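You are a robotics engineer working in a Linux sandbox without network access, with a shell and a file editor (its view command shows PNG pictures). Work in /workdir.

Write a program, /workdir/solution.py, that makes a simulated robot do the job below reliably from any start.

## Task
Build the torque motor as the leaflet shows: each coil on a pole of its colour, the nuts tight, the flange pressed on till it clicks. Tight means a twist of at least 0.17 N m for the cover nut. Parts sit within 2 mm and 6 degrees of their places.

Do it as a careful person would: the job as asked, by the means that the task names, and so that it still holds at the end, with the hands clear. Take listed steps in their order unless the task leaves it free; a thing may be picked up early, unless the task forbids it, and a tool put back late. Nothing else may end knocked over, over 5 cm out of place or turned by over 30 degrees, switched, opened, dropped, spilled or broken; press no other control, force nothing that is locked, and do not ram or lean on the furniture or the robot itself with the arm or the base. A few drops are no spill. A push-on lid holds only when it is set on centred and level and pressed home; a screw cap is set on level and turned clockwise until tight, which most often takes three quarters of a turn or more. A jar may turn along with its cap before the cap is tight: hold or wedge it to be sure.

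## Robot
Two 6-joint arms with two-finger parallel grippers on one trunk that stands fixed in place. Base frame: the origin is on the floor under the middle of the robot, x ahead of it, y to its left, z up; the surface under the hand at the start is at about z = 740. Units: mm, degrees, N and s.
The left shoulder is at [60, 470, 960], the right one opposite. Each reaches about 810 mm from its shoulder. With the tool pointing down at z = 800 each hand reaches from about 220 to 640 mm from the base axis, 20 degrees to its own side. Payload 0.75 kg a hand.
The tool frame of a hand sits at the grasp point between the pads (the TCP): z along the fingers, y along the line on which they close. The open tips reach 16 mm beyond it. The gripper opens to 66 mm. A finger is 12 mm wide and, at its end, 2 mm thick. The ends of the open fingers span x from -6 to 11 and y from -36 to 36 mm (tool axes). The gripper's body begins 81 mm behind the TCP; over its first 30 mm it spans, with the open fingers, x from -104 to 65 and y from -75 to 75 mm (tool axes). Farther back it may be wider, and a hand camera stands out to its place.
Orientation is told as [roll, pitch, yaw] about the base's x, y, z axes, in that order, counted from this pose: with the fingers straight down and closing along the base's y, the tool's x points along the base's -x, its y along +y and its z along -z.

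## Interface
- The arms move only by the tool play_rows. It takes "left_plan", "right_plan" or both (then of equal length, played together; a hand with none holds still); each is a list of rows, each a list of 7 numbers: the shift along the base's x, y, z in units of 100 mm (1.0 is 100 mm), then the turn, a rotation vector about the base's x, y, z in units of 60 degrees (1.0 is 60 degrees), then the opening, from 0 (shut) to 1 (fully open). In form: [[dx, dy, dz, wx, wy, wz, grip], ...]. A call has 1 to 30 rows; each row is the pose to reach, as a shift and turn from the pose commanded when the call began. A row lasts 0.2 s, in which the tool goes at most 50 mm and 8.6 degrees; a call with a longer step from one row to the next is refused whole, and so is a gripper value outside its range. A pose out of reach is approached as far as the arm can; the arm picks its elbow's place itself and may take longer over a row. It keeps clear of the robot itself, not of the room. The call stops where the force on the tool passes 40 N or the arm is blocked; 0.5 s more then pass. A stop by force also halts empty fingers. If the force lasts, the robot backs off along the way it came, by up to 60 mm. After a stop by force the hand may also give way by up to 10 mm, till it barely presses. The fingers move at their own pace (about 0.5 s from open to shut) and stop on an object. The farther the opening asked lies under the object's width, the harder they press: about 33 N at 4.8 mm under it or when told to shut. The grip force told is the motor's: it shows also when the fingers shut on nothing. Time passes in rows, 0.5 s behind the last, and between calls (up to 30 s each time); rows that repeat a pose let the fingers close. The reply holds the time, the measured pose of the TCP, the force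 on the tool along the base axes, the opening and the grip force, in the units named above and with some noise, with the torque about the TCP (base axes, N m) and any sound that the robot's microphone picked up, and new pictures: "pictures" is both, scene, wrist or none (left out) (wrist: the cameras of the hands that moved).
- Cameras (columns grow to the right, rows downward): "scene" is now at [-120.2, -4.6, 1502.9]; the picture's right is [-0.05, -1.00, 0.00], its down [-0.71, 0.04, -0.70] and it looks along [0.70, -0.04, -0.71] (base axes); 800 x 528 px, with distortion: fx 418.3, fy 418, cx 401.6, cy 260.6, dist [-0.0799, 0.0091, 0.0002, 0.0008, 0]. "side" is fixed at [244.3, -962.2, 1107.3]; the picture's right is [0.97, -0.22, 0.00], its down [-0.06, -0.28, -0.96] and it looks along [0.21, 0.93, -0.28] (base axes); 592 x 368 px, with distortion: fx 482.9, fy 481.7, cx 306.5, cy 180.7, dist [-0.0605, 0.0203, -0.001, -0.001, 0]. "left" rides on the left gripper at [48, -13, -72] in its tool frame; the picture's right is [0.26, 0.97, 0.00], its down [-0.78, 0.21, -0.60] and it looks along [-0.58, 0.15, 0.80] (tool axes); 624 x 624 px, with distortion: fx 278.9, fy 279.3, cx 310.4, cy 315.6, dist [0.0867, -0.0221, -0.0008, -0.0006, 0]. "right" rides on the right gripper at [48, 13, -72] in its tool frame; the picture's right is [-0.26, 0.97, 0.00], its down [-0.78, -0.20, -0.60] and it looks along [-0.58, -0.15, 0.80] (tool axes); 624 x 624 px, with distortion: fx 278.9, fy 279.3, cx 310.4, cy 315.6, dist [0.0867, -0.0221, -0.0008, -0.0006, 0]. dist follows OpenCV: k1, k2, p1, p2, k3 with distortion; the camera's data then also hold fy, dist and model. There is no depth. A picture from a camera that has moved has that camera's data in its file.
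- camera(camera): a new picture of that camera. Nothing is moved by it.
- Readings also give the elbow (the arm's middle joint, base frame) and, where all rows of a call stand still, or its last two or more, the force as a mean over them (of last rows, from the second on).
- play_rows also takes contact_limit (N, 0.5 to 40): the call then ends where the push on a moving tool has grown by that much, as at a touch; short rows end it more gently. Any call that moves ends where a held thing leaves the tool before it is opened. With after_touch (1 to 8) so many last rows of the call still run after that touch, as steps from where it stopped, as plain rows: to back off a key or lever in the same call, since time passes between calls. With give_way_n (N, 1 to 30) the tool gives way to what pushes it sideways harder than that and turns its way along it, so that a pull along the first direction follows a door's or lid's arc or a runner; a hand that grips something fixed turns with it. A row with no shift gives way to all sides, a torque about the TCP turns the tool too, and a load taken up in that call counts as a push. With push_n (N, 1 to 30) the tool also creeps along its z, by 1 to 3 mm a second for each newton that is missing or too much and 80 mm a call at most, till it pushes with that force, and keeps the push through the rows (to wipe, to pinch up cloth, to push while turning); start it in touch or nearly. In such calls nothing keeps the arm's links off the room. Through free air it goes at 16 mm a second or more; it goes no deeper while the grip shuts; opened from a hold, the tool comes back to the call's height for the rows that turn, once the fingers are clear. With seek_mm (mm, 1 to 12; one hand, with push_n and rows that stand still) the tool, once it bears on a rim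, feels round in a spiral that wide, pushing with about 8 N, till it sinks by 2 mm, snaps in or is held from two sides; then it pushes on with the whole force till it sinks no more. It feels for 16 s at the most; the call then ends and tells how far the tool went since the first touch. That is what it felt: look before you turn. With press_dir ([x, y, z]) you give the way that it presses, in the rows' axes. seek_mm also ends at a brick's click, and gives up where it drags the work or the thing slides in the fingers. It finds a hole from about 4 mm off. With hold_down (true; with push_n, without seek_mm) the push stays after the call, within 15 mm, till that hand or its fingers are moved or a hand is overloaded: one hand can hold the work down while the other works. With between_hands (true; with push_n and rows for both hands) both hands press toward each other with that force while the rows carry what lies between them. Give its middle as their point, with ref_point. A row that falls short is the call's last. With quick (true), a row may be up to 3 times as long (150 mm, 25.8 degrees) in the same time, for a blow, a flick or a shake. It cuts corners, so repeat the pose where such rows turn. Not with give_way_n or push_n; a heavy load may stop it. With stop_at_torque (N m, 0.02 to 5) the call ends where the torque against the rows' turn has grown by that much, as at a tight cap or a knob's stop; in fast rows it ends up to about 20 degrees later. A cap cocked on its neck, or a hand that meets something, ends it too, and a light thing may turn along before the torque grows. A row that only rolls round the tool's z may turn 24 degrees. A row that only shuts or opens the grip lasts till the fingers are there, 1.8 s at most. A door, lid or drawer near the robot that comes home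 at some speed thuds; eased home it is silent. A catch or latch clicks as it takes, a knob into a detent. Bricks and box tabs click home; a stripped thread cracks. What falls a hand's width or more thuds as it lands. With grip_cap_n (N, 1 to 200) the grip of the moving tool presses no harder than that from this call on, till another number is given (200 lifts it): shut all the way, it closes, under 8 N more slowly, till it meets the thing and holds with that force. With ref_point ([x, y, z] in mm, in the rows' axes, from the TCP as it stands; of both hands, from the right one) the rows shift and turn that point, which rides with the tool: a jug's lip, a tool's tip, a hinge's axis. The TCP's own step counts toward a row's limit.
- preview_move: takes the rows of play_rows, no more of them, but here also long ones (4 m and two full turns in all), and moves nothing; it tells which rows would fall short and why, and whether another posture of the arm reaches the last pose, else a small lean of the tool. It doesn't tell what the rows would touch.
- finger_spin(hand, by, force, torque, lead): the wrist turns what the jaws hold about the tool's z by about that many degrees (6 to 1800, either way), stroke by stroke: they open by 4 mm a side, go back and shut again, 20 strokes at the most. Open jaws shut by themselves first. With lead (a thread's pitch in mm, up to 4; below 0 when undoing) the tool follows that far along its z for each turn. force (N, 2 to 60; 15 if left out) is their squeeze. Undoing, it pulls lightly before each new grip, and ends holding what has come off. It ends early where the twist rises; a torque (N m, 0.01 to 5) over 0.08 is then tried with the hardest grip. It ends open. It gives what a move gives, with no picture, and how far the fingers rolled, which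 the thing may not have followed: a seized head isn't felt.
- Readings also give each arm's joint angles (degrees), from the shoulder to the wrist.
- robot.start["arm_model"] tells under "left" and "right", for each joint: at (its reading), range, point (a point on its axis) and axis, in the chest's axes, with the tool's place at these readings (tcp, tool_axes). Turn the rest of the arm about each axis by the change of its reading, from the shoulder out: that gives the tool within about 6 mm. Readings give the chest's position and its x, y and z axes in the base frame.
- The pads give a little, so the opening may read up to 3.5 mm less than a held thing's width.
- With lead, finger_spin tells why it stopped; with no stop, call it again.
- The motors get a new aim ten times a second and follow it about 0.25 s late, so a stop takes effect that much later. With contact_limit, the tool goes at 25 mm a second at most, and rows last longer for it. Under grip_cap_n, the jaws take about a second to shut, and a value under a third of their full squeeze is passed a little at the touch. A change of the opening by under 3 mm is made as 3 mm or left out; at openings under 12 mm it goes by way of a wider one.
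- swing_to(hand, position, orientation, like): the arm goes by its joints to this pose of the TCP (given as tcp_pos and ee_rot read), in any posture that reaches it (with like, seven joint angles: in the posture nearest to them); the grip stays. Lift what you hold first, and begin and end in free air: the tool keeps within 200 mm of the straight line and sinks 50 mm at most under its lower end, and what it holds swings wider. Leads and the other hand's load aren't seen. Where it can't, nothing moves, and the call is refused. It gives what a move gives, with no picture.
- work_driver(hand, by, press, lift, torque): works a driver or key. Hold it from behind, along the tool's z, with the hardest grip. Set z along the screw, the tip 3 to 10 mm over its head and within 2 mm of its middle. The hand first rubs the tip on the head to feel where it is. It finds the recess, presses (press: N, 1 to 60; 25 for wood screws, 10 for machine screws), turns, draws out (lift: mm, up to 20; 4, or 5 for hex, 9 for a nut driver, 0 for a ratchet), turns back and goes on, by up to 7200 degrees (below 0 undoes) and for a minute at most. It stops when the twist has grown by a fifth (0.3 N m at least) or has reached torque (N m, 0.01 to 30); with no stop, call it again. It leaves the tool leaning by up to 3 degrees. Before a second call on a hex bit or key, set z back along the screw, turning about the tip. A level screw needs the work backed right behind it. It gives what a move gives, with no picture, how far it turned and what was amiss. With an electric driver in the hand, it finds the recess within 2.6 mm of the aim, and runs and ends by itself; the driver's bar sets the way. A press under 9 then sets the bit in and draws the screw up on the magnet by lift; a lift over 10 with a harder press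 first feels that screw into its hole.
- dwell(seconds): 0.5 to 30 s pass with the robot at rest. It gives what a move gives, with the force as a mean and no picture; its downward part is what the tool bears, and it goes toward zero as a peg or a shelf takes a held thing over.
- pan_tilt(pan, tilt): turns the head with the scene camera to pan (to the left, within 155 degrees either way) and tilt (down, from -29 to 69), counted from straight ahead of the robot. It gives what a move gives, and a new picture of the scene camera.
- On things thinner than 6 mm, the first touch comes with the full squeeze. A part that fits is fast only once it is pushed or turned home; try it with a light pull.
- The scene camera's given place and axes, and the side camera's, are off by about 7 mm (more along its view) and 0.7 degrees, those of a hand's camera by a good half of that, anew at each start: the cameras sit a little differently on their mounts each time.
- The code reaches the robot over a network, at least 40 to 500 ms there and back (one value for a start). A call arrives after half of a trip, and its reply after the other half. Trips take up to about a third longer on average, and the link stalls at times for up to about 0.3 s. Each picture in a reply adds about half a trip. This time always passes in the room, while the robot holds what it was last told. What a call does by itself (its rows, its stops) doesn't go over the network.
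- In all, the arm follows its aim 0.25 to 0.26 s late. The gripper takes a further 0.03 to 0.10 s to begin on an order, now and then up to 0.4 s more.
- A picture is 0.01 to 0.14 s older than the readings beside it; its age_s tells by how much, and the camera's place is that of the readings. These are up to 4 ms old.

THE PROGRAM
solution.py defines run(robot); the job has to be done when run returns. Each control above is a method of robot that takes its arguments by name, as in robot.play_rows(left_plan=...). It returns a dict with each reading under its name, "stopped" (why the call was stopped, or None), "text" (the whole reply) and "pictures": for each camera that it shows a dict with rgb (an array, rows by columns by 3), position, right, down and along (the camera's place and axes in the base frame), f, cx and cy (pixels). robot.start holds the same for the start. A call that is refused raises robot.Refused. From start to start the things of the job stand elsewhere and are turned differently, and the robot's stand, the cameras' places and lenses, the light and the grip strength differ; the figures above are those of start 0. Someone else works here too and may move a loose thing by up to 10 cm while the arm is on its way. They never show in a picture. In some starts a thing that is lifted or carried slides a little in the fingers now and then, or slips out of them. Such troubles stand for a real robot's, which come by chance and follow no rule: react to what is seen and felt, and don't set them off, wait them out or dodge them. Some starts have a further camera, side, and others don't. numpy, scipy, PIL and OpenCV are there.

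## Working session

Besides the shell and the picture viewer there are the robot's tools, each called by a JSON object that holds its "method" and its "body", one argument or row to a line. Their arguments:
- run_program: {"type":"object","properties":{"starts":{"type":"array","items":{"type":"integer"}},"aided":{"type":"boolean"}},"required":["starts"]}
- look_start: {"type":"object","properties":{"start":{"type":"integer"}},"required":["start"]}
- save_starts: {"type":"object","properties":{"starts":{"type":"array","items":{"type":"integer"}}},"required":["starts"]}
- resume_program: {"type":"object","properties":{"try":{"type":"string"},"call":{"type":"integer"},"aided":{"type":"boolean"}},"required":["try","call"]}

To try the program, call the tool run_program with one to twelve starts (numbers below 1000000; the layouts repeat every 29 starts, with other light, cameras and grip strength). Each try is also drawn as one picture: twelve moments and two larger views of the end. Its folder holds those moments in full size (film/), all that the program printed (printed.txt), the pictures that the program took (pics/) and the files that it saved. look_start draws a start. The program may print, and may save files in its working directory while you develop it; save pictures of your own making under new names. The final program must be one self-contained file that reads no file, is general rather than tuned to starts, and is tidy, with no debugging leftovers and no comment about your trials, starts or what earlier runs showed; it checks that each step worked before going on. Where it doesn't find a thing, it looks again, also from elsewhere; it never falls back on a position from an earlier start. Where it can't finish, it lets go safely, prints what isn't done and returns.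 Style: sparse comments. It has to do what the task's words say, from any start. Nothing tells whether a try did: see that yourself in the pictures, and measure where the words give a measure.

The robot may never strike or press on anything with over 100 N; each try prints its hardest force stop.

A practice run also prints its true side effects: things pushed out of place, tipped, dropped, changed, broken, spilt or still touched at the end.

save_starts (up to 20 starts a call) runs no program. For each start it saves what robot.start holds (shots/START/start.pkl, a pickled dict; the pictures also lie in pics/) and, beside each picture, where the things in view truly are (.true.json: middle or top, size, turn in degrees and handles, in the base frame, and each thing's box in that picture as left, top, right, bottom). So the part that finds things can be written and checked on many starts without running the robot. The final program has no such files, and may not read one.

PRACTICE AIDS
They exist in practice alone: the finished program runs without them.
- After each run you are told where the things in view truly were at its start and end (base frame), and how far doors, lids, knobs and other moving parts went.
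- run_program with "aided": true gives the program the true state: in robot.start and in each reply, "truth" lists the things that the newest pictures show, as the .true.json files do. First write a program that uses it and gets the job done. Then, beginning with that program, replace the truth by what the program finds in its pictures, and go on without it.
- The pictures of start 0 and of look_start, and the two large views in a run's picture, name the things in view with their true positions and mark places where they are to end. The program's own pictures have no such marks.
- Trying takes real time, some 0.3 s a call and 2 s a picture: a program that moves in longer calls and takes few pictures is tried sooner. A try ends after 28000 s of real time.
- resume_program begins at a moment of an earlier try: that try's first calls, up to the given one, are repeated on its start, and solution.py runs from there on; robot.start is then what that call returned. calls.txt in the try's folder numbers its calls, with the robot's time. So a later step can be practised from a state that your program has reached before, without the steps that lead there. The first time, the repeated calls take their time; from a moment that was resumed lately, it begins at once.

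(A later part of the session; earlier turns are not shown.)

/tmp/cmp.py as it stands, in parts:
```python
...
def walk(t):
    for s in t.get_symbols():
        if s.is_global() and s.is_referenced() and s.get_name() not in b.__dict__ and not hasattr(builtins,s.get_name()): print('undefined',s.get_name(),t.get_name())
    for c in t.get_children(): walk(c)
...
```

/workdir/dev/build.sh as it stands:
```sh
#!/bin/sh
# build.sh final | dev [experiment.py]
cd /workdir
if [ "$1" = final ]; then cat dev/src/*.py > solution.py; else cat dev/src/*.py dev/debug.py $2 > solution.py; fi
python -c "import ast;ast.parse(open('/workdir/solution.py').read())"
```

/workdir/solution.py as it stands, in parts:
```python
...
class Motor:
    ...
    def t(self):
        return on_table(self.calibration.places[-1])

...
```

{"method": "run_program", "body": {
  "starts": [151,152,153,154,155,156,157,158,159,160,161,162],
  "aided": false
}}

```text
start 151: the program ran to its end; ended at 1536 s after 733 calls; force stops 1, the hardest at 40 N; side effects: none; picture: runs/038_start151/film.png
truly, at the start (base frame, mm): motor stator middle [581.0, -113.0, 776.0], turned 163.0 degrees; red coil middle [340.0, 35.0, 752.0], turned 162.0 degrees; yellow coil middle [427.0, 184.0, 752.0], turned -119.0 degrees; blue coil middle [569.0, 265.0, 752.0], turned 73.0 degrees; red coil middle [505.0, 33.0, 752.0], turned 108.0 degrees; yellow coil middle [388.0, -114.0, 752.0], turned 7.0 degrees; blue coil middle [451.0, 66.0, 752.0], turned 26.0 degrees; ball bearing middle [365.0, 178.0, 745.0], turned 112.0 degrees; magnet rotor middle [389.0, -291.0, 761.0], turned -108.0 degrees; motor cover middle [648.0, -398.0, 750.0], turned 102.0 degrees; output flange middle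 [644.0, 47.0, 747.0], turned 78.0 degrees; cover nut middle [395.0, -34.0, 749.0], turned 114.0 degrees; cover nut middle [330.0, -180.0, 749.0], turned 63.0 degrees; cover nut middle [422.0, 15.0, 749.0], turned 75.0 degrees; green plug middle [480.0, -568.0, 747.0], turned 1.0 degrees; orange plug middle [530.0, -598.0, 747.0], turned 1.0 degrees
truly, at the end (base frame, mm): motor stator middle [581.0, -114.0, 776.0], turned 162.0 degrees; red coil middle [537.0, -99.0, 768.0], turned 141.0 degrees; yellow coil middle [615.0, -83.0, 768.0], turned -149.0 degrees; blue coil middle [571.0, -68.0, 768.0], turned 22.0 degrees; red coil middle [625.0, -127.0, 768.0], turned 118.0 degrees; yellow coil middle [547.0, -144.0, 768.0], turned 26.0 degrees; blue coil middle [590.0, -158.0, 768.0], turned 5.0 degrees; ball bearing middle [581.0, -113.0, 789.0], turned 61.0 degrees; magnet rotor middle [581.0, -114.0, 805.0], turned -58.0 degrees; motor cover middle [581.0, -114.0, 806.0], turned 162.0 degrees; output flange middle [581.0, -114.0, 828.0], turned -4.0 degrees; cover nut middle [534.0, -62.0, 810.0], turned 93.0 degrees; cover nut middle [559.0, -180.0, 810.0], turned 6.0 degrees; cover nut middle [649.0, -99.0, 810.0], turned 0.0 degrees; green plug middle [480.0, -568.0, 747.0], turned 1.0 degrees; yellow plug middle [380.0, -668.0, 747.0], turned 1.0 degrees

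start 152: the program ran to its end; ended at 1305 s after 662 calls; force stops 0; side effects: none; picture: runs/038_start152/film.png
truly, at the start (base frame, mm): motor stator middle [449.0, 96.0, 776.0], turned -88.0 degrees; red coil middle [545.0, 389.0, 752.0], turned -149.0 degrees; yellow coil middle [353.0, 272.0, 752.0], turned 52.0 degrees; blue coil middle [581.0, 172.0, 752.0], turned -136.0 degrees; red coil middle [599.0, 240.0, 752.0], turned -71.0 degrees; yellow coil middle [300.0, 314.0, 752.0], turned 10.0 degrees; blue coil middle [300.0, 177.0, 752.0], turned 41.0 degrees; ball bearing middle [516.0, -74.0, 745.0], turned 132.0 degrees; magnet rotor middle [299.0, -183.0, 761.0], turned -165.0 degrees; motor cover middle [525.0, -257.0, 750.0], turned -117.0 degrees; output flange middle [516.0, 278.0, 747.0], turned -129.0 degrees; cover nut middle [570.0, -13.0, 749.0], turned 157.0 degrees; cover nut middle [447.0, -53.0, 749.0], turned -38.0 degrees; cover nut middle [633.0, 116.0, 749.0], turned 76.0 degrees; green plug middle [430.0, -468.0, 747.0], turned 1.0 degrees
truly, at the end (base frame, mm): motor stator middle [447.0, 97.0, 776.0], turned -88.0 degrees; red coil middle [445.0, 143.0, 768.0], turned -138.0 degrees; yellow coil middle [407.0, 119.0, 768.0], turned 32.0 degrees; blue coil middle [408.0, 73.0, 768.0], turned -157.0 degrees; red coil middle [448.0, 51.0, 768.0], turned -11.0 degrees; yellow coil middle [487.0, 75.0, 768.0], turned -61.0 degrees; blue coil middle [486.0, 121.0, 768.0], turned 41.0 degrees; ball bearing middle [447.0, 97.0, 789.0], turned 171.0 degrees; magnet rotor middle [447.0, 97.0, 805.0], turned -136.0 degrees; motor cover middle [447.0, 97.0, 806.0], turned -88.0 degrees; output flange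 middle [447.0, 97.0, 828.0], turned -79.0 degrees; cover nut middle [410.0, 156.0, 810.0], turned 49.0 degrees; cover nut middle [517.0, 99.0, 810.0], turned -79.0 degrees; cover nut middle [414.0, 35.0, 810.0], turned -46.0 degrees; yellow plug middle [330.0, -568.0, 747.0], turned 1.0 degrees; green plug middle [430.0, -468.0, 747.0], turned 1.0 degrees

start 153: the program ran to its end; ended at 1393 s after 610 calls; force stops 0; side effects: none; picture: runs/038_start153/film.png
truly, at the start (base frame, mm): motor stator middle [460.0, -53.0, 776.0], turned -89.0 degrees; red coil middle [594.0, 61.0, 752.0], turned 47.0 degrees; yellow coil middle [288.0, 218.0, 752.0], turned -133.0 degrees; blue coil middle [437.0, 76.0, 752.0], turned -96.0 degrees; red coil middle [353.0, 179.0, 752.0], turned 57.0 degrees; yellow coil middle [597.0, -68.0, 752.0], turned -149.0 degrees; blue coil middle [384.0, 105.0, 752.0], turned 112.0 degrees; ball bearing middle [470.0, 297.0, 745.0], turned 177.0 degrees; magnet rotor middle [314.0, -316.0, 761.0], turned 95.0 degrees; motor cover middle [524.0, -340.0, 750.0], turned -90.0 degrees; output flange middle [577.0, 251.0, 747.0], turned 74.0 degrees; cover nut middle [287.0, 131.0, 749.0], turned 98.0 degrees; cover nut middle [308.0, -217.0, 749.0], turned -45.0 degrees; cover nut middle [586.0, -180.0, 749.0], turned -103.0 degrees; leaflet middle [760.0, -83.0, 873.0], turned -94.0 degrees
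truly, at the end (base frame, mm): motor stator middle [458.0, -55.0, 776.0], turned -89.0 degrees; red coil middle [459.0, -101.0, 768.0], turned 27.0 degrees; yellow coil middle [418.0, -32.0, 768.0], turned 138.0 degrees; blue coil middle [419.0, -78.0, 768.0], turned -145.0 degrees; red coil middle [458.0, -9.0, 768.0], turned 7.0 degrees; yellow coil middle [499.0, -77.0, 768.0], turned -139.0 degrees; blue coil middle [497.0, -31.0, 768.0], turned 143.0 degrees; ball bearing middle [458.0, -55.0, 789.0], turned -163.0 degrees; magnet rotor middle [458.0, -54.0, 805.0], turned -175.0 degrees; motor cover middle [458.0, -55.0, 806.0], turned -89.0 degrees; output flange middle [458.0, -54.0, 828.0], turned 14.0 degrees; cover nut middle [422.0, 6.0, 810.0], turned 71.0 degrees; cover nut middle [424.0, -116.0, 810.0], turned -78.0 degrees; cover nut middle [528.0, -54.0, 810.0], turned -117.0 degrees; green plug middle [430.0, -618.0, 747.0], turned 1.0 degrees; orange plug middle [480.0, -648.0, 747.0], turned 1.0 degrees

start 154: the program ran to its end; ended at 1615 s after 759 calls; force stops 0; side effects: none; picture: runs/038_start154/film.png
truly, at the start (base frame, mm): motor stator middle [564.0, -126.0, 776.0], turned 86.0 degrees; red coil middle [606.0, 137.0, 752.0], turned -24.0 degrees; yellow coil middle [349.0, -48.0, 752.0], turned -62.0 degrees; blue coil middle [524.0, 112.0, 752.0], turned 18.0 degrees; red coil middle [397.0, 159.0, 752.0], turned -29.0 degrees; yellow coil middle [398.0, 223.0, 752.0], turned -169.0 degrees; blue coil middle [599.0, 294.0, 752.0], turned -179.0 degrees; ball bearing middle [304.0, 230.0, 745.0], turned -86.0 degrees; magnet rotor middle [307.0, -261.0, 761.0], turned 65.0 degrees; motor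 cover middle [545.0, -370.0, 750.0], turned -96.0 degrees; output flange middle [676.0, 275.0, 747.0], turned 53.0 degrees; cover nut middle [494.0, 48.0, 749.0], turned -81.0 degrees; cover nut middle [327.0, 30.0, 749.0], turned -131.0 degrees; cover nut middle [373.0, -144.0, 749.0], turned 109.0 degrees
truly, at the end (base frame, mm): motor stator middle [562.0, -127.0, 776.0], turned 85.0 degrees; red coil middle [566.0, -81.0, 768.0], turned -55.0 degrees; yellow coil middle [524.0, -101.0, 768.0], turned -93.0 degrees; blue coil middle [521.0, -147.0, 768.0], turned -63.0 degrees; red coil middle [559.0, -173.0, 768.0], turned -80.0 degrees; yellow coil middle [600.0, -153.0, 768.0], turned 171.0 degrees; blue coil middle [603.0, -107.0, 768.0], turned 140.0 degrees; ball bearing middle [562.0, -127.0, 789.0], turned -135.0 degrees; magnet rotor middle [562.0, -126.0, 805.0], turned 114.0 degrees; motor cover middle [563.0, -126.0, 806.0], turned -35.0 degrees; output flange middle [562.0, -126.0, 828.0], turned -26.0 degrees; cover nut middle [492.0, -121.0, 810.0], turned -161.0 degrees; cover nut middle [602.0, -69.0, 810.0], turned 142.0 degrees; cover nut middle [592.0, -190.0, 810.0], turned 33.0 degrees; green plug middle [430.0, -568.0, 747.0], turned 1.0 degrees; yellow plug middle [330.0, -668.0, 747.0], turned 1.0 degrees

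start 155: the program ran to its end; ended at 1197 s after 652 calls; force stops 0; side effects: motor bearing is still touched; picture: runs/038_start155/film.png
truly, at the start (base frame, mm): motor stator middle [468.0, -118.0, 776.0], turned 176.0 degrees; red coil middle [550.0, 167.0, 752.0], turned 113.0 degrees; yellow coil middle [441.0, 92.0, 752.0], turned 7.0 degrees; blue coil middle [413.0, 21.0, 752.0], turned 60.0 degrees; red coil middle [443.0, 274.0, 752.0], turned -56.0 degrees; yellow coil middle [339.0, 160.0, 752.0], turned 58.0 degrees; blue coil middle [596.0, 103.0, 752.0], turned -22.0 degrees; ball bearing middle [303.0, 220.0, 745.0], turned -27.0 degrees; magnet rotor middle [349.0, -368.0, 761.0], turned -143.0 degrees; motor cover middle [584.0, -420.0, 750.0], turned 163.0 degrees; output flange middle [510.0, 60.0, 747.0], turned 99.0 degrees; cover nut middle [611.0, -133.0, 749.0], turned 74.0 degrees; cover nut middle [622.0, 183.0, 749.0], turned -15.0 degrees; cover nut middle [275.0, -120.0, 749.0], turned -127.0 degrees; leaflet middle [769.0, -90.0, 873.0], turned -90.0 degrees
truly, at the end (base frame, mm): motor stator middle [468.0, -118.0, 776.0], turned 177.0 degrees; red coil middle [514.0, -121.0, 768.0], turned 80.0 degrees; yellow coil middle [493.0, -80.0, 768.0], turned 7.0 degrees; blue coil middle [488.0, -159.0, 768.0], turned 40.0 degrees; red coil middle [422.0, -115.0, 768.0], turned -49.0 degrees; yellow coil middle [442.0, -156.0, 768.0], turned 69.0 degrees; blue coil middle [448.0, -77.0, 768.0], turned -64.0 degrees; ball bearing middle [68.0, 114.0, 145.0], turned -8.0 degrees; magnet rotor middle [349.0, -368.0, 761.0], turned -143.0 degrees; motor cover middle [584.0, -420.0, 750.0], turned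 163.0 degrees; output flange middle [510.0, 60.0, 747.0], turned 99.0 degrees; cover nut middle [611.0, -133.0, 749.0], turned 74.0 degrees; cover nut middle [622.0, 183.0, 749.0], turned -15.0 degrees; cover nut middle [275.0, -120.0, 749.0], turned -127.0 degrees; green plug middle [430.0, -618.0, 747.0], turned 1.0 degrees; orange plug middle [480.0, -648.0, 747.0], turned 1.0 degrees
Starting the step again: stopped in row 6 (left hand): the held thing left the tool; the commanded pose is now the measured one
Starting the step again: no ball bearing was found
Starting the step again: no ball bearing was found
Starting the step again: no ball bearing was found
Starting the step again: no ball bearing was found
Gave up because no ball bearing was found. Not done: ball bearing, magnet rotor, motor cover, cover nut, cover nut, cover nut, output flange

start 156: the program ran to its end; ended at 1479 s after 664 calls; force stops 0; side effects: none; picture: runs/038_start156/film.png
truly, at the start (base frame, mm): motor stator middle [540.0, -31.0, 776.0], turned -85.0 degrees; red coil middle [653.0, 100.0, 752.0], turned -55.0 degrees; yellow coil middle [346.0, 134.0, 752.0], turned -56.0 degrees; blue coil middle [355.0, 51.0, 752.0], turned -89.0 degrees; red coil middle [525.0, -214.0, 752.0], turned 144.0 degrees; yellow coil middle [675.0, 261.0, 752.0], turned 144.0 degrees; blue coil middle [366.0, 228.0, 752.0], turned -54.0 degrees; ball bearing middle [444.0, 133.0, 745.0], turned -154.0 degrees; magnet rotor middle [390.0, -322.0, 761.0], turned 93.0 degrees; motor cover middle [573.0, -344.0, 750.0], turned 173.0 degrees; output flange middle [477.0, 222.0, 747.0], turned 126.0 degrees; cover nut middle [326.0, -200.0, 749.0], turned -171.0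 degrees; cover nut middle [641.0, 171.0, 749.0], turned -170.0 degrees; cover nut middle [380.0, -34.0, 749.0], turned -30.0 degrees
truly, at the end (base frame, mm): motor stator middle [540.0, -31.0, 776.0], turned -86.0 degrees; red coil middle [537.0, 15.0, 768.0], turned -46.0 degrees; yellow coil middle [499.0, -10.0, 768.0], turned -67.0 degrees; blue coil middle [502.0, -56.0, 768.0], turned -71.0 degrees; red coil middle [543.0, -76.0, 768.0], turned 153.0 degrees; yellow coil middle [581.0, -51.0, 768.0], turned 174.0 degrees; blue coil middle [578.0, -5.0, 768.0], turned -26.0 degrees; ball bearing middle [540.0, -31.0, 789.0], turned 158.0 degrees; magnet rotor middle [540.0, -31.0, 805.0], turned 63.0 degrees; motor cover middle [540.0, -31.0, 806.0], turned 154.0 degrees; output flange middle [540.0, -31.0, 828.0], turned 145.0 degrees; cover nut middle [610.0, -26.0, 810.0], turned 122.0 degrees; cover nut middle [509.0, -94.0, 810.0], turned 126.0 degrees; cover nut middle [501.0, 27.0, 810.0], turned -58.0 degrees; green plug middle [480.0, -568.0, 747.0], turned 1.0 degrees; yellow plug middle [380.0, -668.0, 747.0], turned 1.0 degrees

start 157: the program ran to its end; ended at 1442 s after 636 calls; force stops 0; side effects: none; picture: runs/038_start157/film.png
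truly, at the start (base frame, mm): motor stator middle [504.0, 20.0, 776.0], turned 77.0 degrees; red coil middle [373.0, 291.0, 752.0], turned 35.0 degrees; yellow coil middle [403.0, 171.0, 752.0], turned -104.0 degrees; blue coil middle [571.0, 246.0, 752.0], turned 156.0 degrees; red coil middle [550.0, 177.0, 752.0], turned 4.0 degrees; yellow coil middle [338.0, 202.0, 752.0], turned 44.0 degrees; blue coil middle [527.0, 384.0, 752.0], turned 177.0 degrees; ball bearing middle [345.0, 354.0, 745.0], turned -33.0 degrees; magnet rotor middle [348.0, -299.0, 761.0], turned 107.0 degrees; motor cover middle [637.0, -338.0, 750.0], turned 42.0 degrees; output flange middle [450.0, 275.0, 747.0], turned -112.0 degrees; cover nut middle [303.0, 6.0, 749.0], turned 7.0 degrees; cover nut middle [369.0, 50.0, 749.0], turned 77.0 degrees; cover nut middle [328.0, 108.0, 749.0], turned -177.0 degrees
truly, at the end (base frame, mm): motor stator middle [504.0, 20.0, 776.0], turned 76.0 degrees; red coil middle [493.0, -25.0, 768.0], turned 69.0 degrees; yellow coil middle [471.0, 52.0, 768.0], turned -72.0 degrees; blue coil middle [460.0, 7.0, 768.0], turned 125.0 degrees; red coil middle [515.0, 65.0, 768.0], turned -7.0 degrees; yellow coil middle [537.0, -12.0, 768.0], turned -7.0 degrees; blue coil middle [549.0, 33.0, 768.0], turned 156.0 degrees; ball bearing middle [504.0, 20.0, 789.0], turned -133.0 degrees; magnet rotor middle [505.0, 20.0, 805.0], turned 77.0 degrees; motor cover middle [505.0, 20.0, 806.0], turned 76.0 degrees; output flange middle [505.0, 20.0, 828.0], turned -83.0 degrees; cover nut middle [553.0, 71.0, 810.0], turned -28.0 degrees; cover nut middle [524.0, -47.0, 810.0], turned 17.0 degrees; cover nut middle [436.0, 37.0, 810.0], turned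 139.0 degrees; green plug middle [430.0, -518.0, 747.0], turned 1.0 degrees; yellow plug middle [330.0, -618.0, 747.0], turned 1.0 degrees

start 158: the program ran to its end; ended at 1339 s after 715 calls; force stops 0; side effects: none; picture: runs/038_start158/film.png
truly, at the start (base frame, mm): motor stator middle [453.0, 175.0, 776.0], turned -98.0 degrees; red coil middle [400.0, 359.0, 752.0], turned -177.0 degrees; yellow coil middle [461.0, 587.0, 752.0], turned -100.0 degrees; blue coil middle [295.0, 366.0, 752.0], turned 9.0 degrees; red coil middle [600.0, 376.0, 752.0], turned -124.0 degrees; yellow coil middle [321.0, 308.0, 752.0], turned 180.0 degrees; blue coil middle [611.0, 176.0, 752.0], turned -25.0 degrees; ball bearing middle [598.0, 268.0, 745.0], turned -33.0 degrees; magnet rotor middle [386.0, -79.0, 761.0], turned -50.0 degrees; motor cover middle [622.0, -112.0, 750.0], turned -174.0 degrees; output flange middle [545.0, 521.0, 747.0], turned -120.0 degrees; cover nut middle [368.0, 308.0, 749.0], turned -176.0 degrees; cover nut middle [328.0, 57.0, 749.0], turned -56.0 degrees; cover nut middle [530.0, 48.0, 749.0], turned 158.0 degrees; green plug middle [430.0, -318.0, 747.0], turned 1.0 degrees; orange plug middle [480.0, -348.0, 747.0], turned 1.0 degrees
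truly, at the end (base frame, mm): motor stator middle [451.0, 176.0, 776.0], turned -98.0 degrees; red coil middle [458.0, 222.0, 768.0], turned 153.0 degrees; yellow coil middle [488.0, 148.0, 768.0], turned -170.0 degrees; blue coil middle [494.0, 193.0, 768.0], turned -1.0 degrees; red coil middle [445.0, 131.0, 768.0], turned -75.0 degrees; yellow coil middle [415.0, 205.0, 768.0], turned 150.0 degrees; blue coil middle [409.0, 159.0, 768.0], turned -36.0 degrees; ball bearing middle [451.0, 176.0, 789.0], turned -23.0 degrees; magnet rotor middle [451.0, 176.0, 805.0], turned 19.0 degrees; motor cover middle [452.0, 176.0, 806.0], turned -98.0 degrees; output flange middle [451.0, 176.0, 828.0], turned 110.0 degrees; cover nut middle [520.0, 167.0, 810.0], turned 106.0 degrees; cover nut middle [408.0, 121.0, 810.0], turned -84.0 degrees; cover nut middle [425.0, 241.0, 810.0], turned -16.0 degrees; blue plug middle [380.0, -448.0, 747.0], turned 1.0 degrees; yellow plug middle [330.0, -418.0, 747.0], turned 1.0 degrees

start 159: the program ran to its end; ended at 1285 s after 655 calls; force stops 0; side effects: none; picture: runs/038_start159/film.png
truly, at the start (base frame, mm): motor stator middle [535.0, 16.0, 776.0], turned -138.0 degrees; red coil middle [359.0, 180.0, 752.0], turned -49.0 degrees; yellow coil middle [343.0, 261.0, 752.0], turned -10.0 degrees; blue coil middle [361.0, -81.0, 752.0], turned 98.0 degrees; red coil middle [293.0, -62.0, 752.0], turned 30.0 degrees; yellow coil middle [546.0, 270.0, 752.0], turned -101.0 degrees; blue coil middle [272.0, 53.0, 752.0], turned 78.0 degrees; ball bearing middle [325.0, 7.0, 745.0], turned 88.0 degrees; magnet rotor middle [305.0, -258.0, 761.0], turned -56.0 degrees; motor cover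 middle [552.0, -221.0, 750.0], turned -86.0 degrees; output flange middle [580.0, 363.0, 747.0], turned -109.0 degrees; cover nut middle [636.0, 203.0, 749.0], turned -106.0 degrees; cover nut middle [335.0, 76.0, 749.0], turned -117.0 degrees; cover nut middle [412.0, 176.0, 749.0], turned -158.0 degrees; green plug middle [430.0, -518.0, 747.0], turned 1.0 degrees
truly, at the end (base frame, mm): motor stator middle [536.0, 15.0, 776.0], turned -139.0 degrees; red coil middle [570.0, 45.0, 768.0], turned -121.0 degrees; yellow coil middle [545.0, -30.0, 768.0], turned -80.0 degrees; blue coil middle [579.0, 0.0, 768.0], turned 148.0 degrees; red coil middle [501.0, -16.0, 768.0], turned 30.0 degrees; yellow coil middle [527.0, 60.0, 768.0], turned -101.0 degrees; blue coil middle [492.0, 30.0, 768.0], turned 98.0 degrees; ball bearing middle [536.0, 15.0, 789.0], turned 68.0 degrees; magnet rotor middle [536.0, 15.0, 805.0], turned -96.0 degrees; motor cover middle [536.0, 15.0, 806.0], turned -18.0 degrees; output flange middle [536.0, 15.0, 828.0], turned -99.0 degrees; cover nut middle [467.0, 1.0, 810.0], turned -166.0 degrees; cover nut middle [582.0, -38.0, 810.0], turned 177.0 degrees; cover nut middle [558.0, 81.0, 810.0], turned 126.0 degrees; green plug middle [430.0, -518.0, 747.0], turned 1.0 degrees; yellow plug middle [330.0, -618.0, 747.0], turned 1.0 degrees

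start 160: the program ran to its end; ended at 1748 s after 909 calls; force stops 0; side effects: none; picture: runs/038_start160/film.png
truly, at the start (base frame, mm): motor stator middle [585.0, -50.0, 776.0], turned -159.0 degrees; red coil middle [311.0, 43.0, 752.0], turned 44.0 degrees; yellow coil middle [373.0, 150.0, 752.0], turned -52.0 degrees; blue coil middle [579.0, 100.0, 752.0], turned 32.0 degrees; red coil middle [439.0, -12.0, 752.0], turned 87.0 degrees; yellow coil middle [368.0, -75.0, 752.0], turned 51.0 degrees; blue coil middle [677.0, 211.0, 752.0], turned 27.0 degrees; ball bearing middle [371.0, 236.0, 745.0], turned -157.0 degrees; magnet rotor middle [410.0, -266.0, 761.0], turned -99.0 degrees; motor cover middle [598.0, -285.0, 750.0], turned -175.0 degrees; output flange middle [447.0, 168.0, 747.0], turned -34.0 degrees; cover nut middle [634.0, 118.0, 749.0], turned 11.0 degrees; cover nut middle [350.0, -149.0, 749.0], turned 139.0 degrees; cover nut middle [303.0, -200.0, 749.0], turned 36.0 degrees
truly, at the end (base frame, mm): motor stator middle [582.0, -44.0, 776.0], turned -152.0 degrees; red coil middle [623.0, -22.0, 768.0], turned -19.0 degrees; yellow coil middle [583.0, 2.0, 768.0], turned 5.0 degrees; blue coil middle [543.0, -20.0, 768.0], turned 49.0 degrees; red coil middle [542.0, -66.0, 768.0], turned 115.0 degrees; yellow coil middle [581.0, -90.0, 768.0], turned -2.0 degrees; blue coil middle [621.0, -68.0, 768.0], turned -5.0 degrees; ball bearing middle [582.0, -44.0, 789.0], turned 177.0 degrees; magnet rotor middle [583.0, -44.0, 805.0], turned -133.0 degrees; motor cover middle [583.0, -44.0, 806.0], turned -32.0 degrees; output flange middle [583.0, -44.0, 828.0], turned -94.0 degrees; cover nut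 middle [512.0, -42.0, 810.0], turned -48.0 degrees; cover nut middle [619.0, 16.0, 810.0], turned 77.0 degrees; cover nut middle [615.0, -105.0, 810.0], turned 9.0 degrees; green plug middle [480.0, -568.0, 747.0], turned 1.0 degrees; yellow plug middle [380.0, -668.0, 747.0], turned 1.0 degrees
Starting the step again: the cover nut is not on its seat

start 161: the program ran to its end; ended at 1425 s after 724 calls; force stops 0; side effects: none; picture: runs/038_start161/film.png
truly, at the start (base frame, mm): motor stator middle [433.0, -58.0, 776.0], turned 79.0 degrees; red coil middle [599.0, 287.0, 752.0], turned -97.0 degrees; yellow coil middle [455.0, 338.0, 752.0], turned 165.0 degrees; blue coil middle [449.0, 75.0, 752.0], turned -73.0 degrees; red coil middle [581.0, -62.0, 752.0], turned -160.0 degrees; yellow coil middle [514.0, 181.0, 752.0], turned -156.0 degrees; blue coil middle [552.0, 125.0, 752.0], turned 154.0 degrees; ball bearing middle [595.0, 19.0, 745.0], turned -146.0 degrees; magnet rotor middle [363.0, -302.0, 761.0], turned -91.0 degrees; motor cover middle [597.0, -393.0, 750.0], turned 118.0 degrees; output flange middle [388.0, 259.0, 747.0], turned -179.0 degrees; cover nut middle [615.0, 174.0, 749.0], turned -108.0 degrees; cover nut middle [291.0, -197.0, 749.0], turned 8.0 degrees; cover nut middle [436.0, 172.0, 749.0], turned -11.0 degrees; green plug middle [430.0, -568.0, 747.0], turned 1.0 degrees
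truly, at the end (base frame, mm): motor stator middle [432.0, -58.0, 776.0], turned 79.0 degrees; red coil middle [441.0, -13.0, 768.0], turned -128.0 degrees; yellow coil middle [466.0, -88.0, 768.0], turned 135.0 degrees; blue coil middle [475.0, -44.0, 768.0], turned -83.0 degrees; red coil middle [423.0, -103.0, 768.0], turned 170.0 degrees; yellow coil middle [398.0, -28.0, 768.0], turned 144.0 degrees; blue coil middle [389.0, -73.0, 768.0], turned 135.0 degrees; ball bearing middle [432.0, -59.0, 789.0], turned -162.0 degrees; magnet rotor middle [432.0, -59.0, 805.0], turned -75.0 degrees; motor cover middle [432.0, -59.0, 806.0], turned -161.0 degrees; output flange middle [432.0, -59.0, 828.0], turned 111.0 degrees; cover nut middle [455.0, -125.0, 810.0], turned 16.0 degrees; cover nut middle [478.0, -6.0, 810.0], turned 44.0 degrees; cover nut middle [363.0, -45.0, 810.0], turned 104.0 degrees; green plug middle [430.0, -568.0, 747.0], turned 1.0 degrees; orange plug middle [480.0, -598.0, 747.0], turned 1.0 degrees
Starting the step again: stopped in row 3 (left hand): the held thing left the tool; the commanded pose is now the measured one

start 162: the program ran to its end; ended at 1364 s after 754 calls; force stops 0; side effects: none; picture: runs/038_start162/film.png
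truly, at the start (base frame, mm): motor stator middle [462.0, -144.0, 776.0], turned -94.0 degrees; red coil middle [334.0, -227.0, 752.0], turned -150.0 degrees; yellow coil middle [587.0, 204.0, 752.0], turned -148.0 degrees; blue coil middle [317.0, 61.0, 752.0], turned 59.0 degrees; red coil middle [509.0, 51.0, 752.0], turned 80.0 degrees; yellow coil middle [393.0, 149.0, 752.0], turned 107.0 degrees; blue coil middle [550.0, -8.0, 752.0], turned 135.0 degrees; ball bearing middle [418.0, 24.0, 745.0], turned -8.0 degrees; magnet rotor middle [325.0, -409.0, 761.0], turned -4.0 degrees; motor cover middle [538.0, -390.0, 750.0], turned -98.0 degrees; output flange middle [598.0, -150.0, 747.0], turned -78.0 degrees; cover nut middle [616.0, -26.0, 749.0], turned -75.0 degrees; cover nut middle [313.0, 123.0, 749.0], turned 88.0 degrees; cover nut middle [294.0, -160.0, 749.0], turned -44.0 degrees
truly, at the end (base frame, mm): motor stator middle [461.0, -146.0, 776.0], turned -95.0 degrees; red coil middle [458.0, -191.0, 768.0], turned -150.0 degrees; yellow coil middle [424.0, -119.0, 768.0], turned -158.0 degrees; blue coil middle [420.0, -165.0, 768.0], turned 59.0 degrees; red coil middle [465.0, -100.0, 768.0], turned 0.0 degrees; yellow coil middle [499.0, -171.0, 768.0], turned 47.0 degrees; blue coil middle [503.0, -126.0, 768.0], turned 95.0 degrees; ball bearing middle [462.0, -145.0, 789.0], turned -18.0 degrees; magnet rotor middle [462.0, -145.0, 805.0], turned 25.0 degrees; motor cover middle [462.0, -145.0, 806.0], turned -95.0 degrees; output flange middle [462.0, -145.0, 828.0], turned -58.0 degrees; cover nut middle [422.0, -203.0, 810.0], turned -118.0 degrees; cover nut middle [431.0, -82.0, 810.0], turned 45.0 degrees; cover nut middle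 [531.0, -151.0, 810.0], turned 125.0 degrees; green plug middle [430.0, -668.0, 747.0], turned 1.0 degrees; orange plug middle [480.0, -698.0, 747.0], turned 1.0 degrees
```

```bash
cd /workdir; grep -n -A14 "===== ball bearing" runs/038_start155/out.txt | cut -c1-200; echo; grep -n -E "TROUBLE|STOPPED|measured cover nut|stroke|=====.*nut|find motor" runs/038_start160/out.txt | sed -n '11,200p' | cut -c1-150
```

```text
175:[281 453s] ===== ball bearing
176-[281 453s]   plan ball bearing left lean 0 take -50 give -60 cost 19.5 [306.95 222.13] SPOT [337.6    1.84 740.  ] cpu 1.1
177-[284 462s]   confirm ball bearing left True [306.95 222.13] [-0.34 -2.84]
178-[284 462s]   plan ball bearing left lean 0 take -50 give -60 cost 20.1 [306.61 219.29] SPOT [337.6    1.84 740.  ] cpu 2.1
179-[286 468s]   locate ball bearing t [306.45 218.74 738.35] tilt [-0.46 -0.62] yaw 0.0 sup 0.83/186 
180-[287 469s]   settle 0.3 0 [ 0.02 -0.5  -0.63] [-0.14 -0.09 -0.04]
181-[288 470s]   settle 0.6 0 [-0.48  0.23 -0.75] [ 0.07  0.1  -0.03]
182-[291 475s] STOPPED stopped in row 6 (left hand): the held thing left the tool; the commanded pose is now the measured one
183-[291 475s] REPLY {'heard': 'thud'}
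184-[303 494s]   find motor stator t [ 469.99 -119.21  740.2 ] tilt [-0.31  0.21] yaw 56.5 sup 0.70/1425 
185-[305 498s]   find motor stator t [ 470.61 -119.12  739.91] tilt [-0.45  0.01] yaw 56.5 sup 0.73/1351 
186-[307 504s]   find motor stator t [ 469.77 -118.54  739.98] tilt [0.17 0.32] yaw 56.5 sup 0.72/1380 
187-[309 508s]   find motor stator t [ 470.93 -119.28  740.26] tilt [ 0.08 -0.11] yaw 56.4 sup 0.80/1318 
188-[311 512s]   find motor stator t [ 470.53 -119.26  740.06] tilt [-0.24 -0.04] yaw 56.4 sup 0.76/1407 
189-[364 619s] TROUBLE Trouble no ball bearing was found

272:[391 621s] measured cover nut 67.5 [-0.1   0.12 -0.28] tilt 1.2 sup 0.78/139
273:[391 621s] stroke left 54 [-19.34 -59.34]
275:[395 635s] measured cover nut 67.5 [-0.63 -0.45  0.44] tilt 1.5 sup 0.78/148
387:[550 966s] STOPPED stopped in row 4 (left hand): the torque grew by the amount asked; the commanded pose is now the measured one
390:[553 970s] STOPPED stopped in row 4 (left hand): the torque grew by the amount asked; the commanded pose is now the measured one
393:[558 977s] STOPPED stopped in row 5 (left hand): the torque grew by the amount asked; the commanded pose is now the measured one
396:[562 982s] measured cover nut 61.3 [-0.47 -0.11 -2.59] tilt 2.1 sup 0.41/149
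398:[564 986s] measured cover nut 61.3 [-0.33 -0.16 -6.48] tilt 1.3 sup 0.48/145
400:[566 990s] measured cover nut 61.3 [ 0.33 -0.22 -1.95] tilt 0.6 sup 0.28/150
401:[566 990s] TROUBLE Trouble the cover nut is not on its seat
402:[573 1004s]   find motor stator t [585.05 -46.78 739.93] tilt [-0.3   0.38] yaw -32.5 sup 0.71/522 
403:[575 1009s]   find motor stator t [586.27 -44.07 738.41] tilt [ 1.94 -0.22] yaw -32.3 sup 0.53/470 
404:[577 1016s]   find motor stator t [586.38 -46.83 737.63] tilt [-0.75 -1.37] yaw -32.9 sup 0.45/426 
405:[579 1022s]   find motor stator t [585.77 -44.78 737.63] tilt [ 1.59 -0.89] yaw -32.8 sup 0.48/493 
406:[581 1026s]   find motor stator t [585.36 -46.17 739.92] tilt [-0.17  0.16] yaw -32.5 sup 0.72/535 
407:[581 1026s] stroke left 50 [-15.09 -63.09]
409:[584 1036s] measured cover nut 61.3 [-1.31 -0.45  0.5 ] tilt 1.5 sup 0.77/149
411:[589 1043s] STOPPED stopped in row 4 (left hand): the torque grew by the amount asked; the commanded pose is now the measured one
414:[592 1047s] STOPPED stopped in row 4 (left hand): the torque grew by the amount asked; the commanded pose is now the measured one
417:[595 1052s] STOPPED stopped in row 4 (left hand): the torque grew by the amount asked; the commanded pose is now the measured one
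420:[599 1056s] measured cover nut 61.3 [-1.21 -0.56  0.35] tilt 1.5 sup 0.88/146
421:[599 1056s] ===== cover nut
451:[640 1114s] measured cover nut 67.5 [-0.71 -0.7  -0.04] tilt 1.0 sup 0.87/134
452:[640 1114s] stroke right 34 [ 76.96 -11.04]
454:[642 1117s] measured cover nut 67.5 [-0.64 -0.53 -0.09] tilt 1.2 sup 0.82/138
510:[724 1350s] STOPPED stopped in row 4 (right hand): the torque grew by the amount asked; the commanded pose is now the measured one
513:[727 1354s] STOPPED stopped in row 4 (right hand): the torque grew by the amount asked; the commanded pose is now the measured one
516:[730 1358s] STOPPED stopped in row 3 (right hand): the torque grew by the amount asked; the commanded pose is now the measured one
519:[734 1362s] measured cover nut 61.3 [-0.6  -0.37  0.08] tilt 1.0 sup 0.84/136
520:[734 1362s] ===== cover nut
541:[757 1400s] measured cover nut 67.5 [-0.56 -0.7   0.08] tilt 0.9 sup 0.89/140
542:[757 1400s] stroke right 28 [111.11 -24.89]
544:[760 1412s] measured cover nut 67.5 [-0.44 -0.5  -0.32] tilt 1.0 sup 0.81/135
584:[825 1623s] STOPPED stopped in row 5 (right hand): the torque grew by the amount asked; the commanded pose is now the measured one
587:[828 1627s] STOPPED stopped in row 4 (right hand): the torque grew by the amount asked; the commanded pose is now the measured one
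590:[832 1634s] STOPPED stopped in row 4 (right hand): the torque grew by the amount asked; the commanded pose is now the measured one
593:[836 1638s] measured cover nut 61.3 [-0.26 -0.15 -0.1 ] tilt 1.2 sup 0.86/132
```

```bash
cd /workdir; dev/build.sh final; cp solution.py dev/final_039.py; awk 'length>120' solution.py; wc -l solution.py; grep -n -E "open\(|pickle|truth|trace\(" solution.py; diff dev/final_036.py solution.py; python - <<'E'
import ast,re,collections
src=open('/workdir/solution.py').read(); t=ast.parse(src)
names=[n.name for n in ast.walk(t) if isinstance(n,(ast.FunctionDef,ast.ClassDef))]+[x.id for n in t.body if isinstance(n,ast.Assign) for tg in n.targets for x in ast.walk(tg) if isinstance(x,ast.Name)]
print('unused:',[n for n in set(names) if len(re.findall(r'\b'+n+r'\b',src))<2])
E
```

```text
1852 solution.py
36:    cosine = (np.trace(R) - 1) / 2
661a662
> ON_COVER = TABLE + NUT_TIGHT
666c667
<     """A part on the table with its grip over t; one that has fallen lies `tilt` degrees from upright, toward `yaw`."""
---
>     """A loose part with its grip over t; one that has fallen lies `tilt` degrees from upright, toward `yaw`."""
675c676,678
<         return cls(kind, on_table(foot + kind.grip * R[:, 2]), bearing_of(R[:, 2 if tilt % 180 else 0]), tilt)
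---
>         level = min((TABLE, ON_COVER), key=lambda z: abs(z + kind.propped(R[:, 2]) - foot[2]))
>         t = (foot + kind.grip * R[:, 2]) * FLAT + level * UP
>         return cls(kind, t, bearing_of(R[:, 2 if tilt % 180 else 0]), tilt)
696c699
<     """The fit of a part near its place; its `rise` tells how far over the table that is."""
---
>     """The fit of a part near its place; its `rise` tells how much higher than expected that is."""
711c714
< def fallen(picture, kind, places, least):
---
> def fallen(picture, kind, places, least, tilts=None):
714c717
<     for near, tilt in itertools.product(places, kind.falls):
---
>     for near, tilt in itertools.product(places, tilts or kind.falls):
1115c1118
<         """Per heading, the effort of gripping the part with its foot at t."""
---
>         """Per heading, the effort of gripping a part with its foot at t: the loose part `but`, or else on a seat."""
1118c1121
<             on_motor = t[2] > TABLE
---
>             on_seat = but is None
1120,1121c1123,1124
<             opening = min(kind.width + (5 if on_motor else 12), FULL_OPEN)
<             rise = TABLE + kind.gates[0] + 8 - t[2] if on_motor else kind.height + 25 - kind.grip
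---
>             opening = min(kind.width + (5 if on_seat else 12), FULL_OPEN)
>             rise = TABLE + kind.gates[0] + 8 - t[2] if on_seat else kind.height + 25 - kind.grip
1123c1126
<             back = np.inf if on_motor else max(t[0] + kind.radius + 15, behind_motor)
---
>             back = np.inf if on_seat else max(t[0] + kind.radius + 15, behind_motor)
1239a1243
>         parts = [part for part in parts if part.t[2] == ON_COVER] or parts
1366a1371,1386
>     def search_cover(self, picture):
>         """Notes a nut that has fallen onto the cover."""
>         solids = self.motor.solids() + [solid for part in self.loose for solid in part.kind.solids(part.t)]
>         spots = [self.motor.at(p) for p in grid(span(80, 8), span(80, 8), [NUT_TIGHT]) if norm(p[:2]) < COVER.radius]
>         spots = [t for t in spots if clearance(t[None] + 11 * UP, solids) > 9
>                  and picture.colour(t + circle(4, 13)) in COLOURS['yellow']]
>         fit = fallen(picture, NUT, spots, 0.75, (0, *NUT.falls))
>         self.loose += [Part.posed(NUT, fit.R, fit.t)] if fit else []
> 
>     def search_table(self, picture, kind, place):
>         """Notes a part that lies fallen on the table."""
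>         spots = [t for t in blots(picture, place, 250) if self.vacant(Part(kind, t))
>                  and not hidden(t[None] + 12 * UP, picture.t, self.motor.solids())[0]]
>         fit = fallen(picture, kind, spots, 0.6)
>         self.loose += [Part.posed(kind, fit.R, fit.t)] if fit else []
> 
1372c1392,1396
<             if picture:
---
>             if picture is None:
>                 continue
>             if kind is NUT and self.motor.has(COVER):
>                 self.search_cover(picture)
>             if len(self.of_kind(kind)) <= had:
1374,1378c1398,1399
<             if picture and len(self.of_kind(kind)) <= had:
<                 spots = [t for t in blots(picture, place, 250) if self.vacant(Part(kind, t))
<                          and not hidden(t[None] + 12 * UP, picture.t, self.motor.solids())[0]]
<                 fit = fallen(picture, kind, spots, 0.6)
<                 self.loose += [Part.posed(kind, fit.R, fit.t)] if fit else []
---
>             if len(self.of_kind(kind)) <= had:
>                 self.search_table(picture, kind, place)
1607c1628
<         grip = max(foot[2] + kind.grip * R[2, 2] - TABLE - 2, 8) if part.tilt else kind.grip
---
>         grip = max(foot[2] + kind.grip * R[2, 2] - part.t[2] - 2, 8) if part.tilt else kind.grip
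1622c1643
<         if not part.tilt:
---
>         if not part.tilt and part.t[2] == TABLE:
unused: []
```

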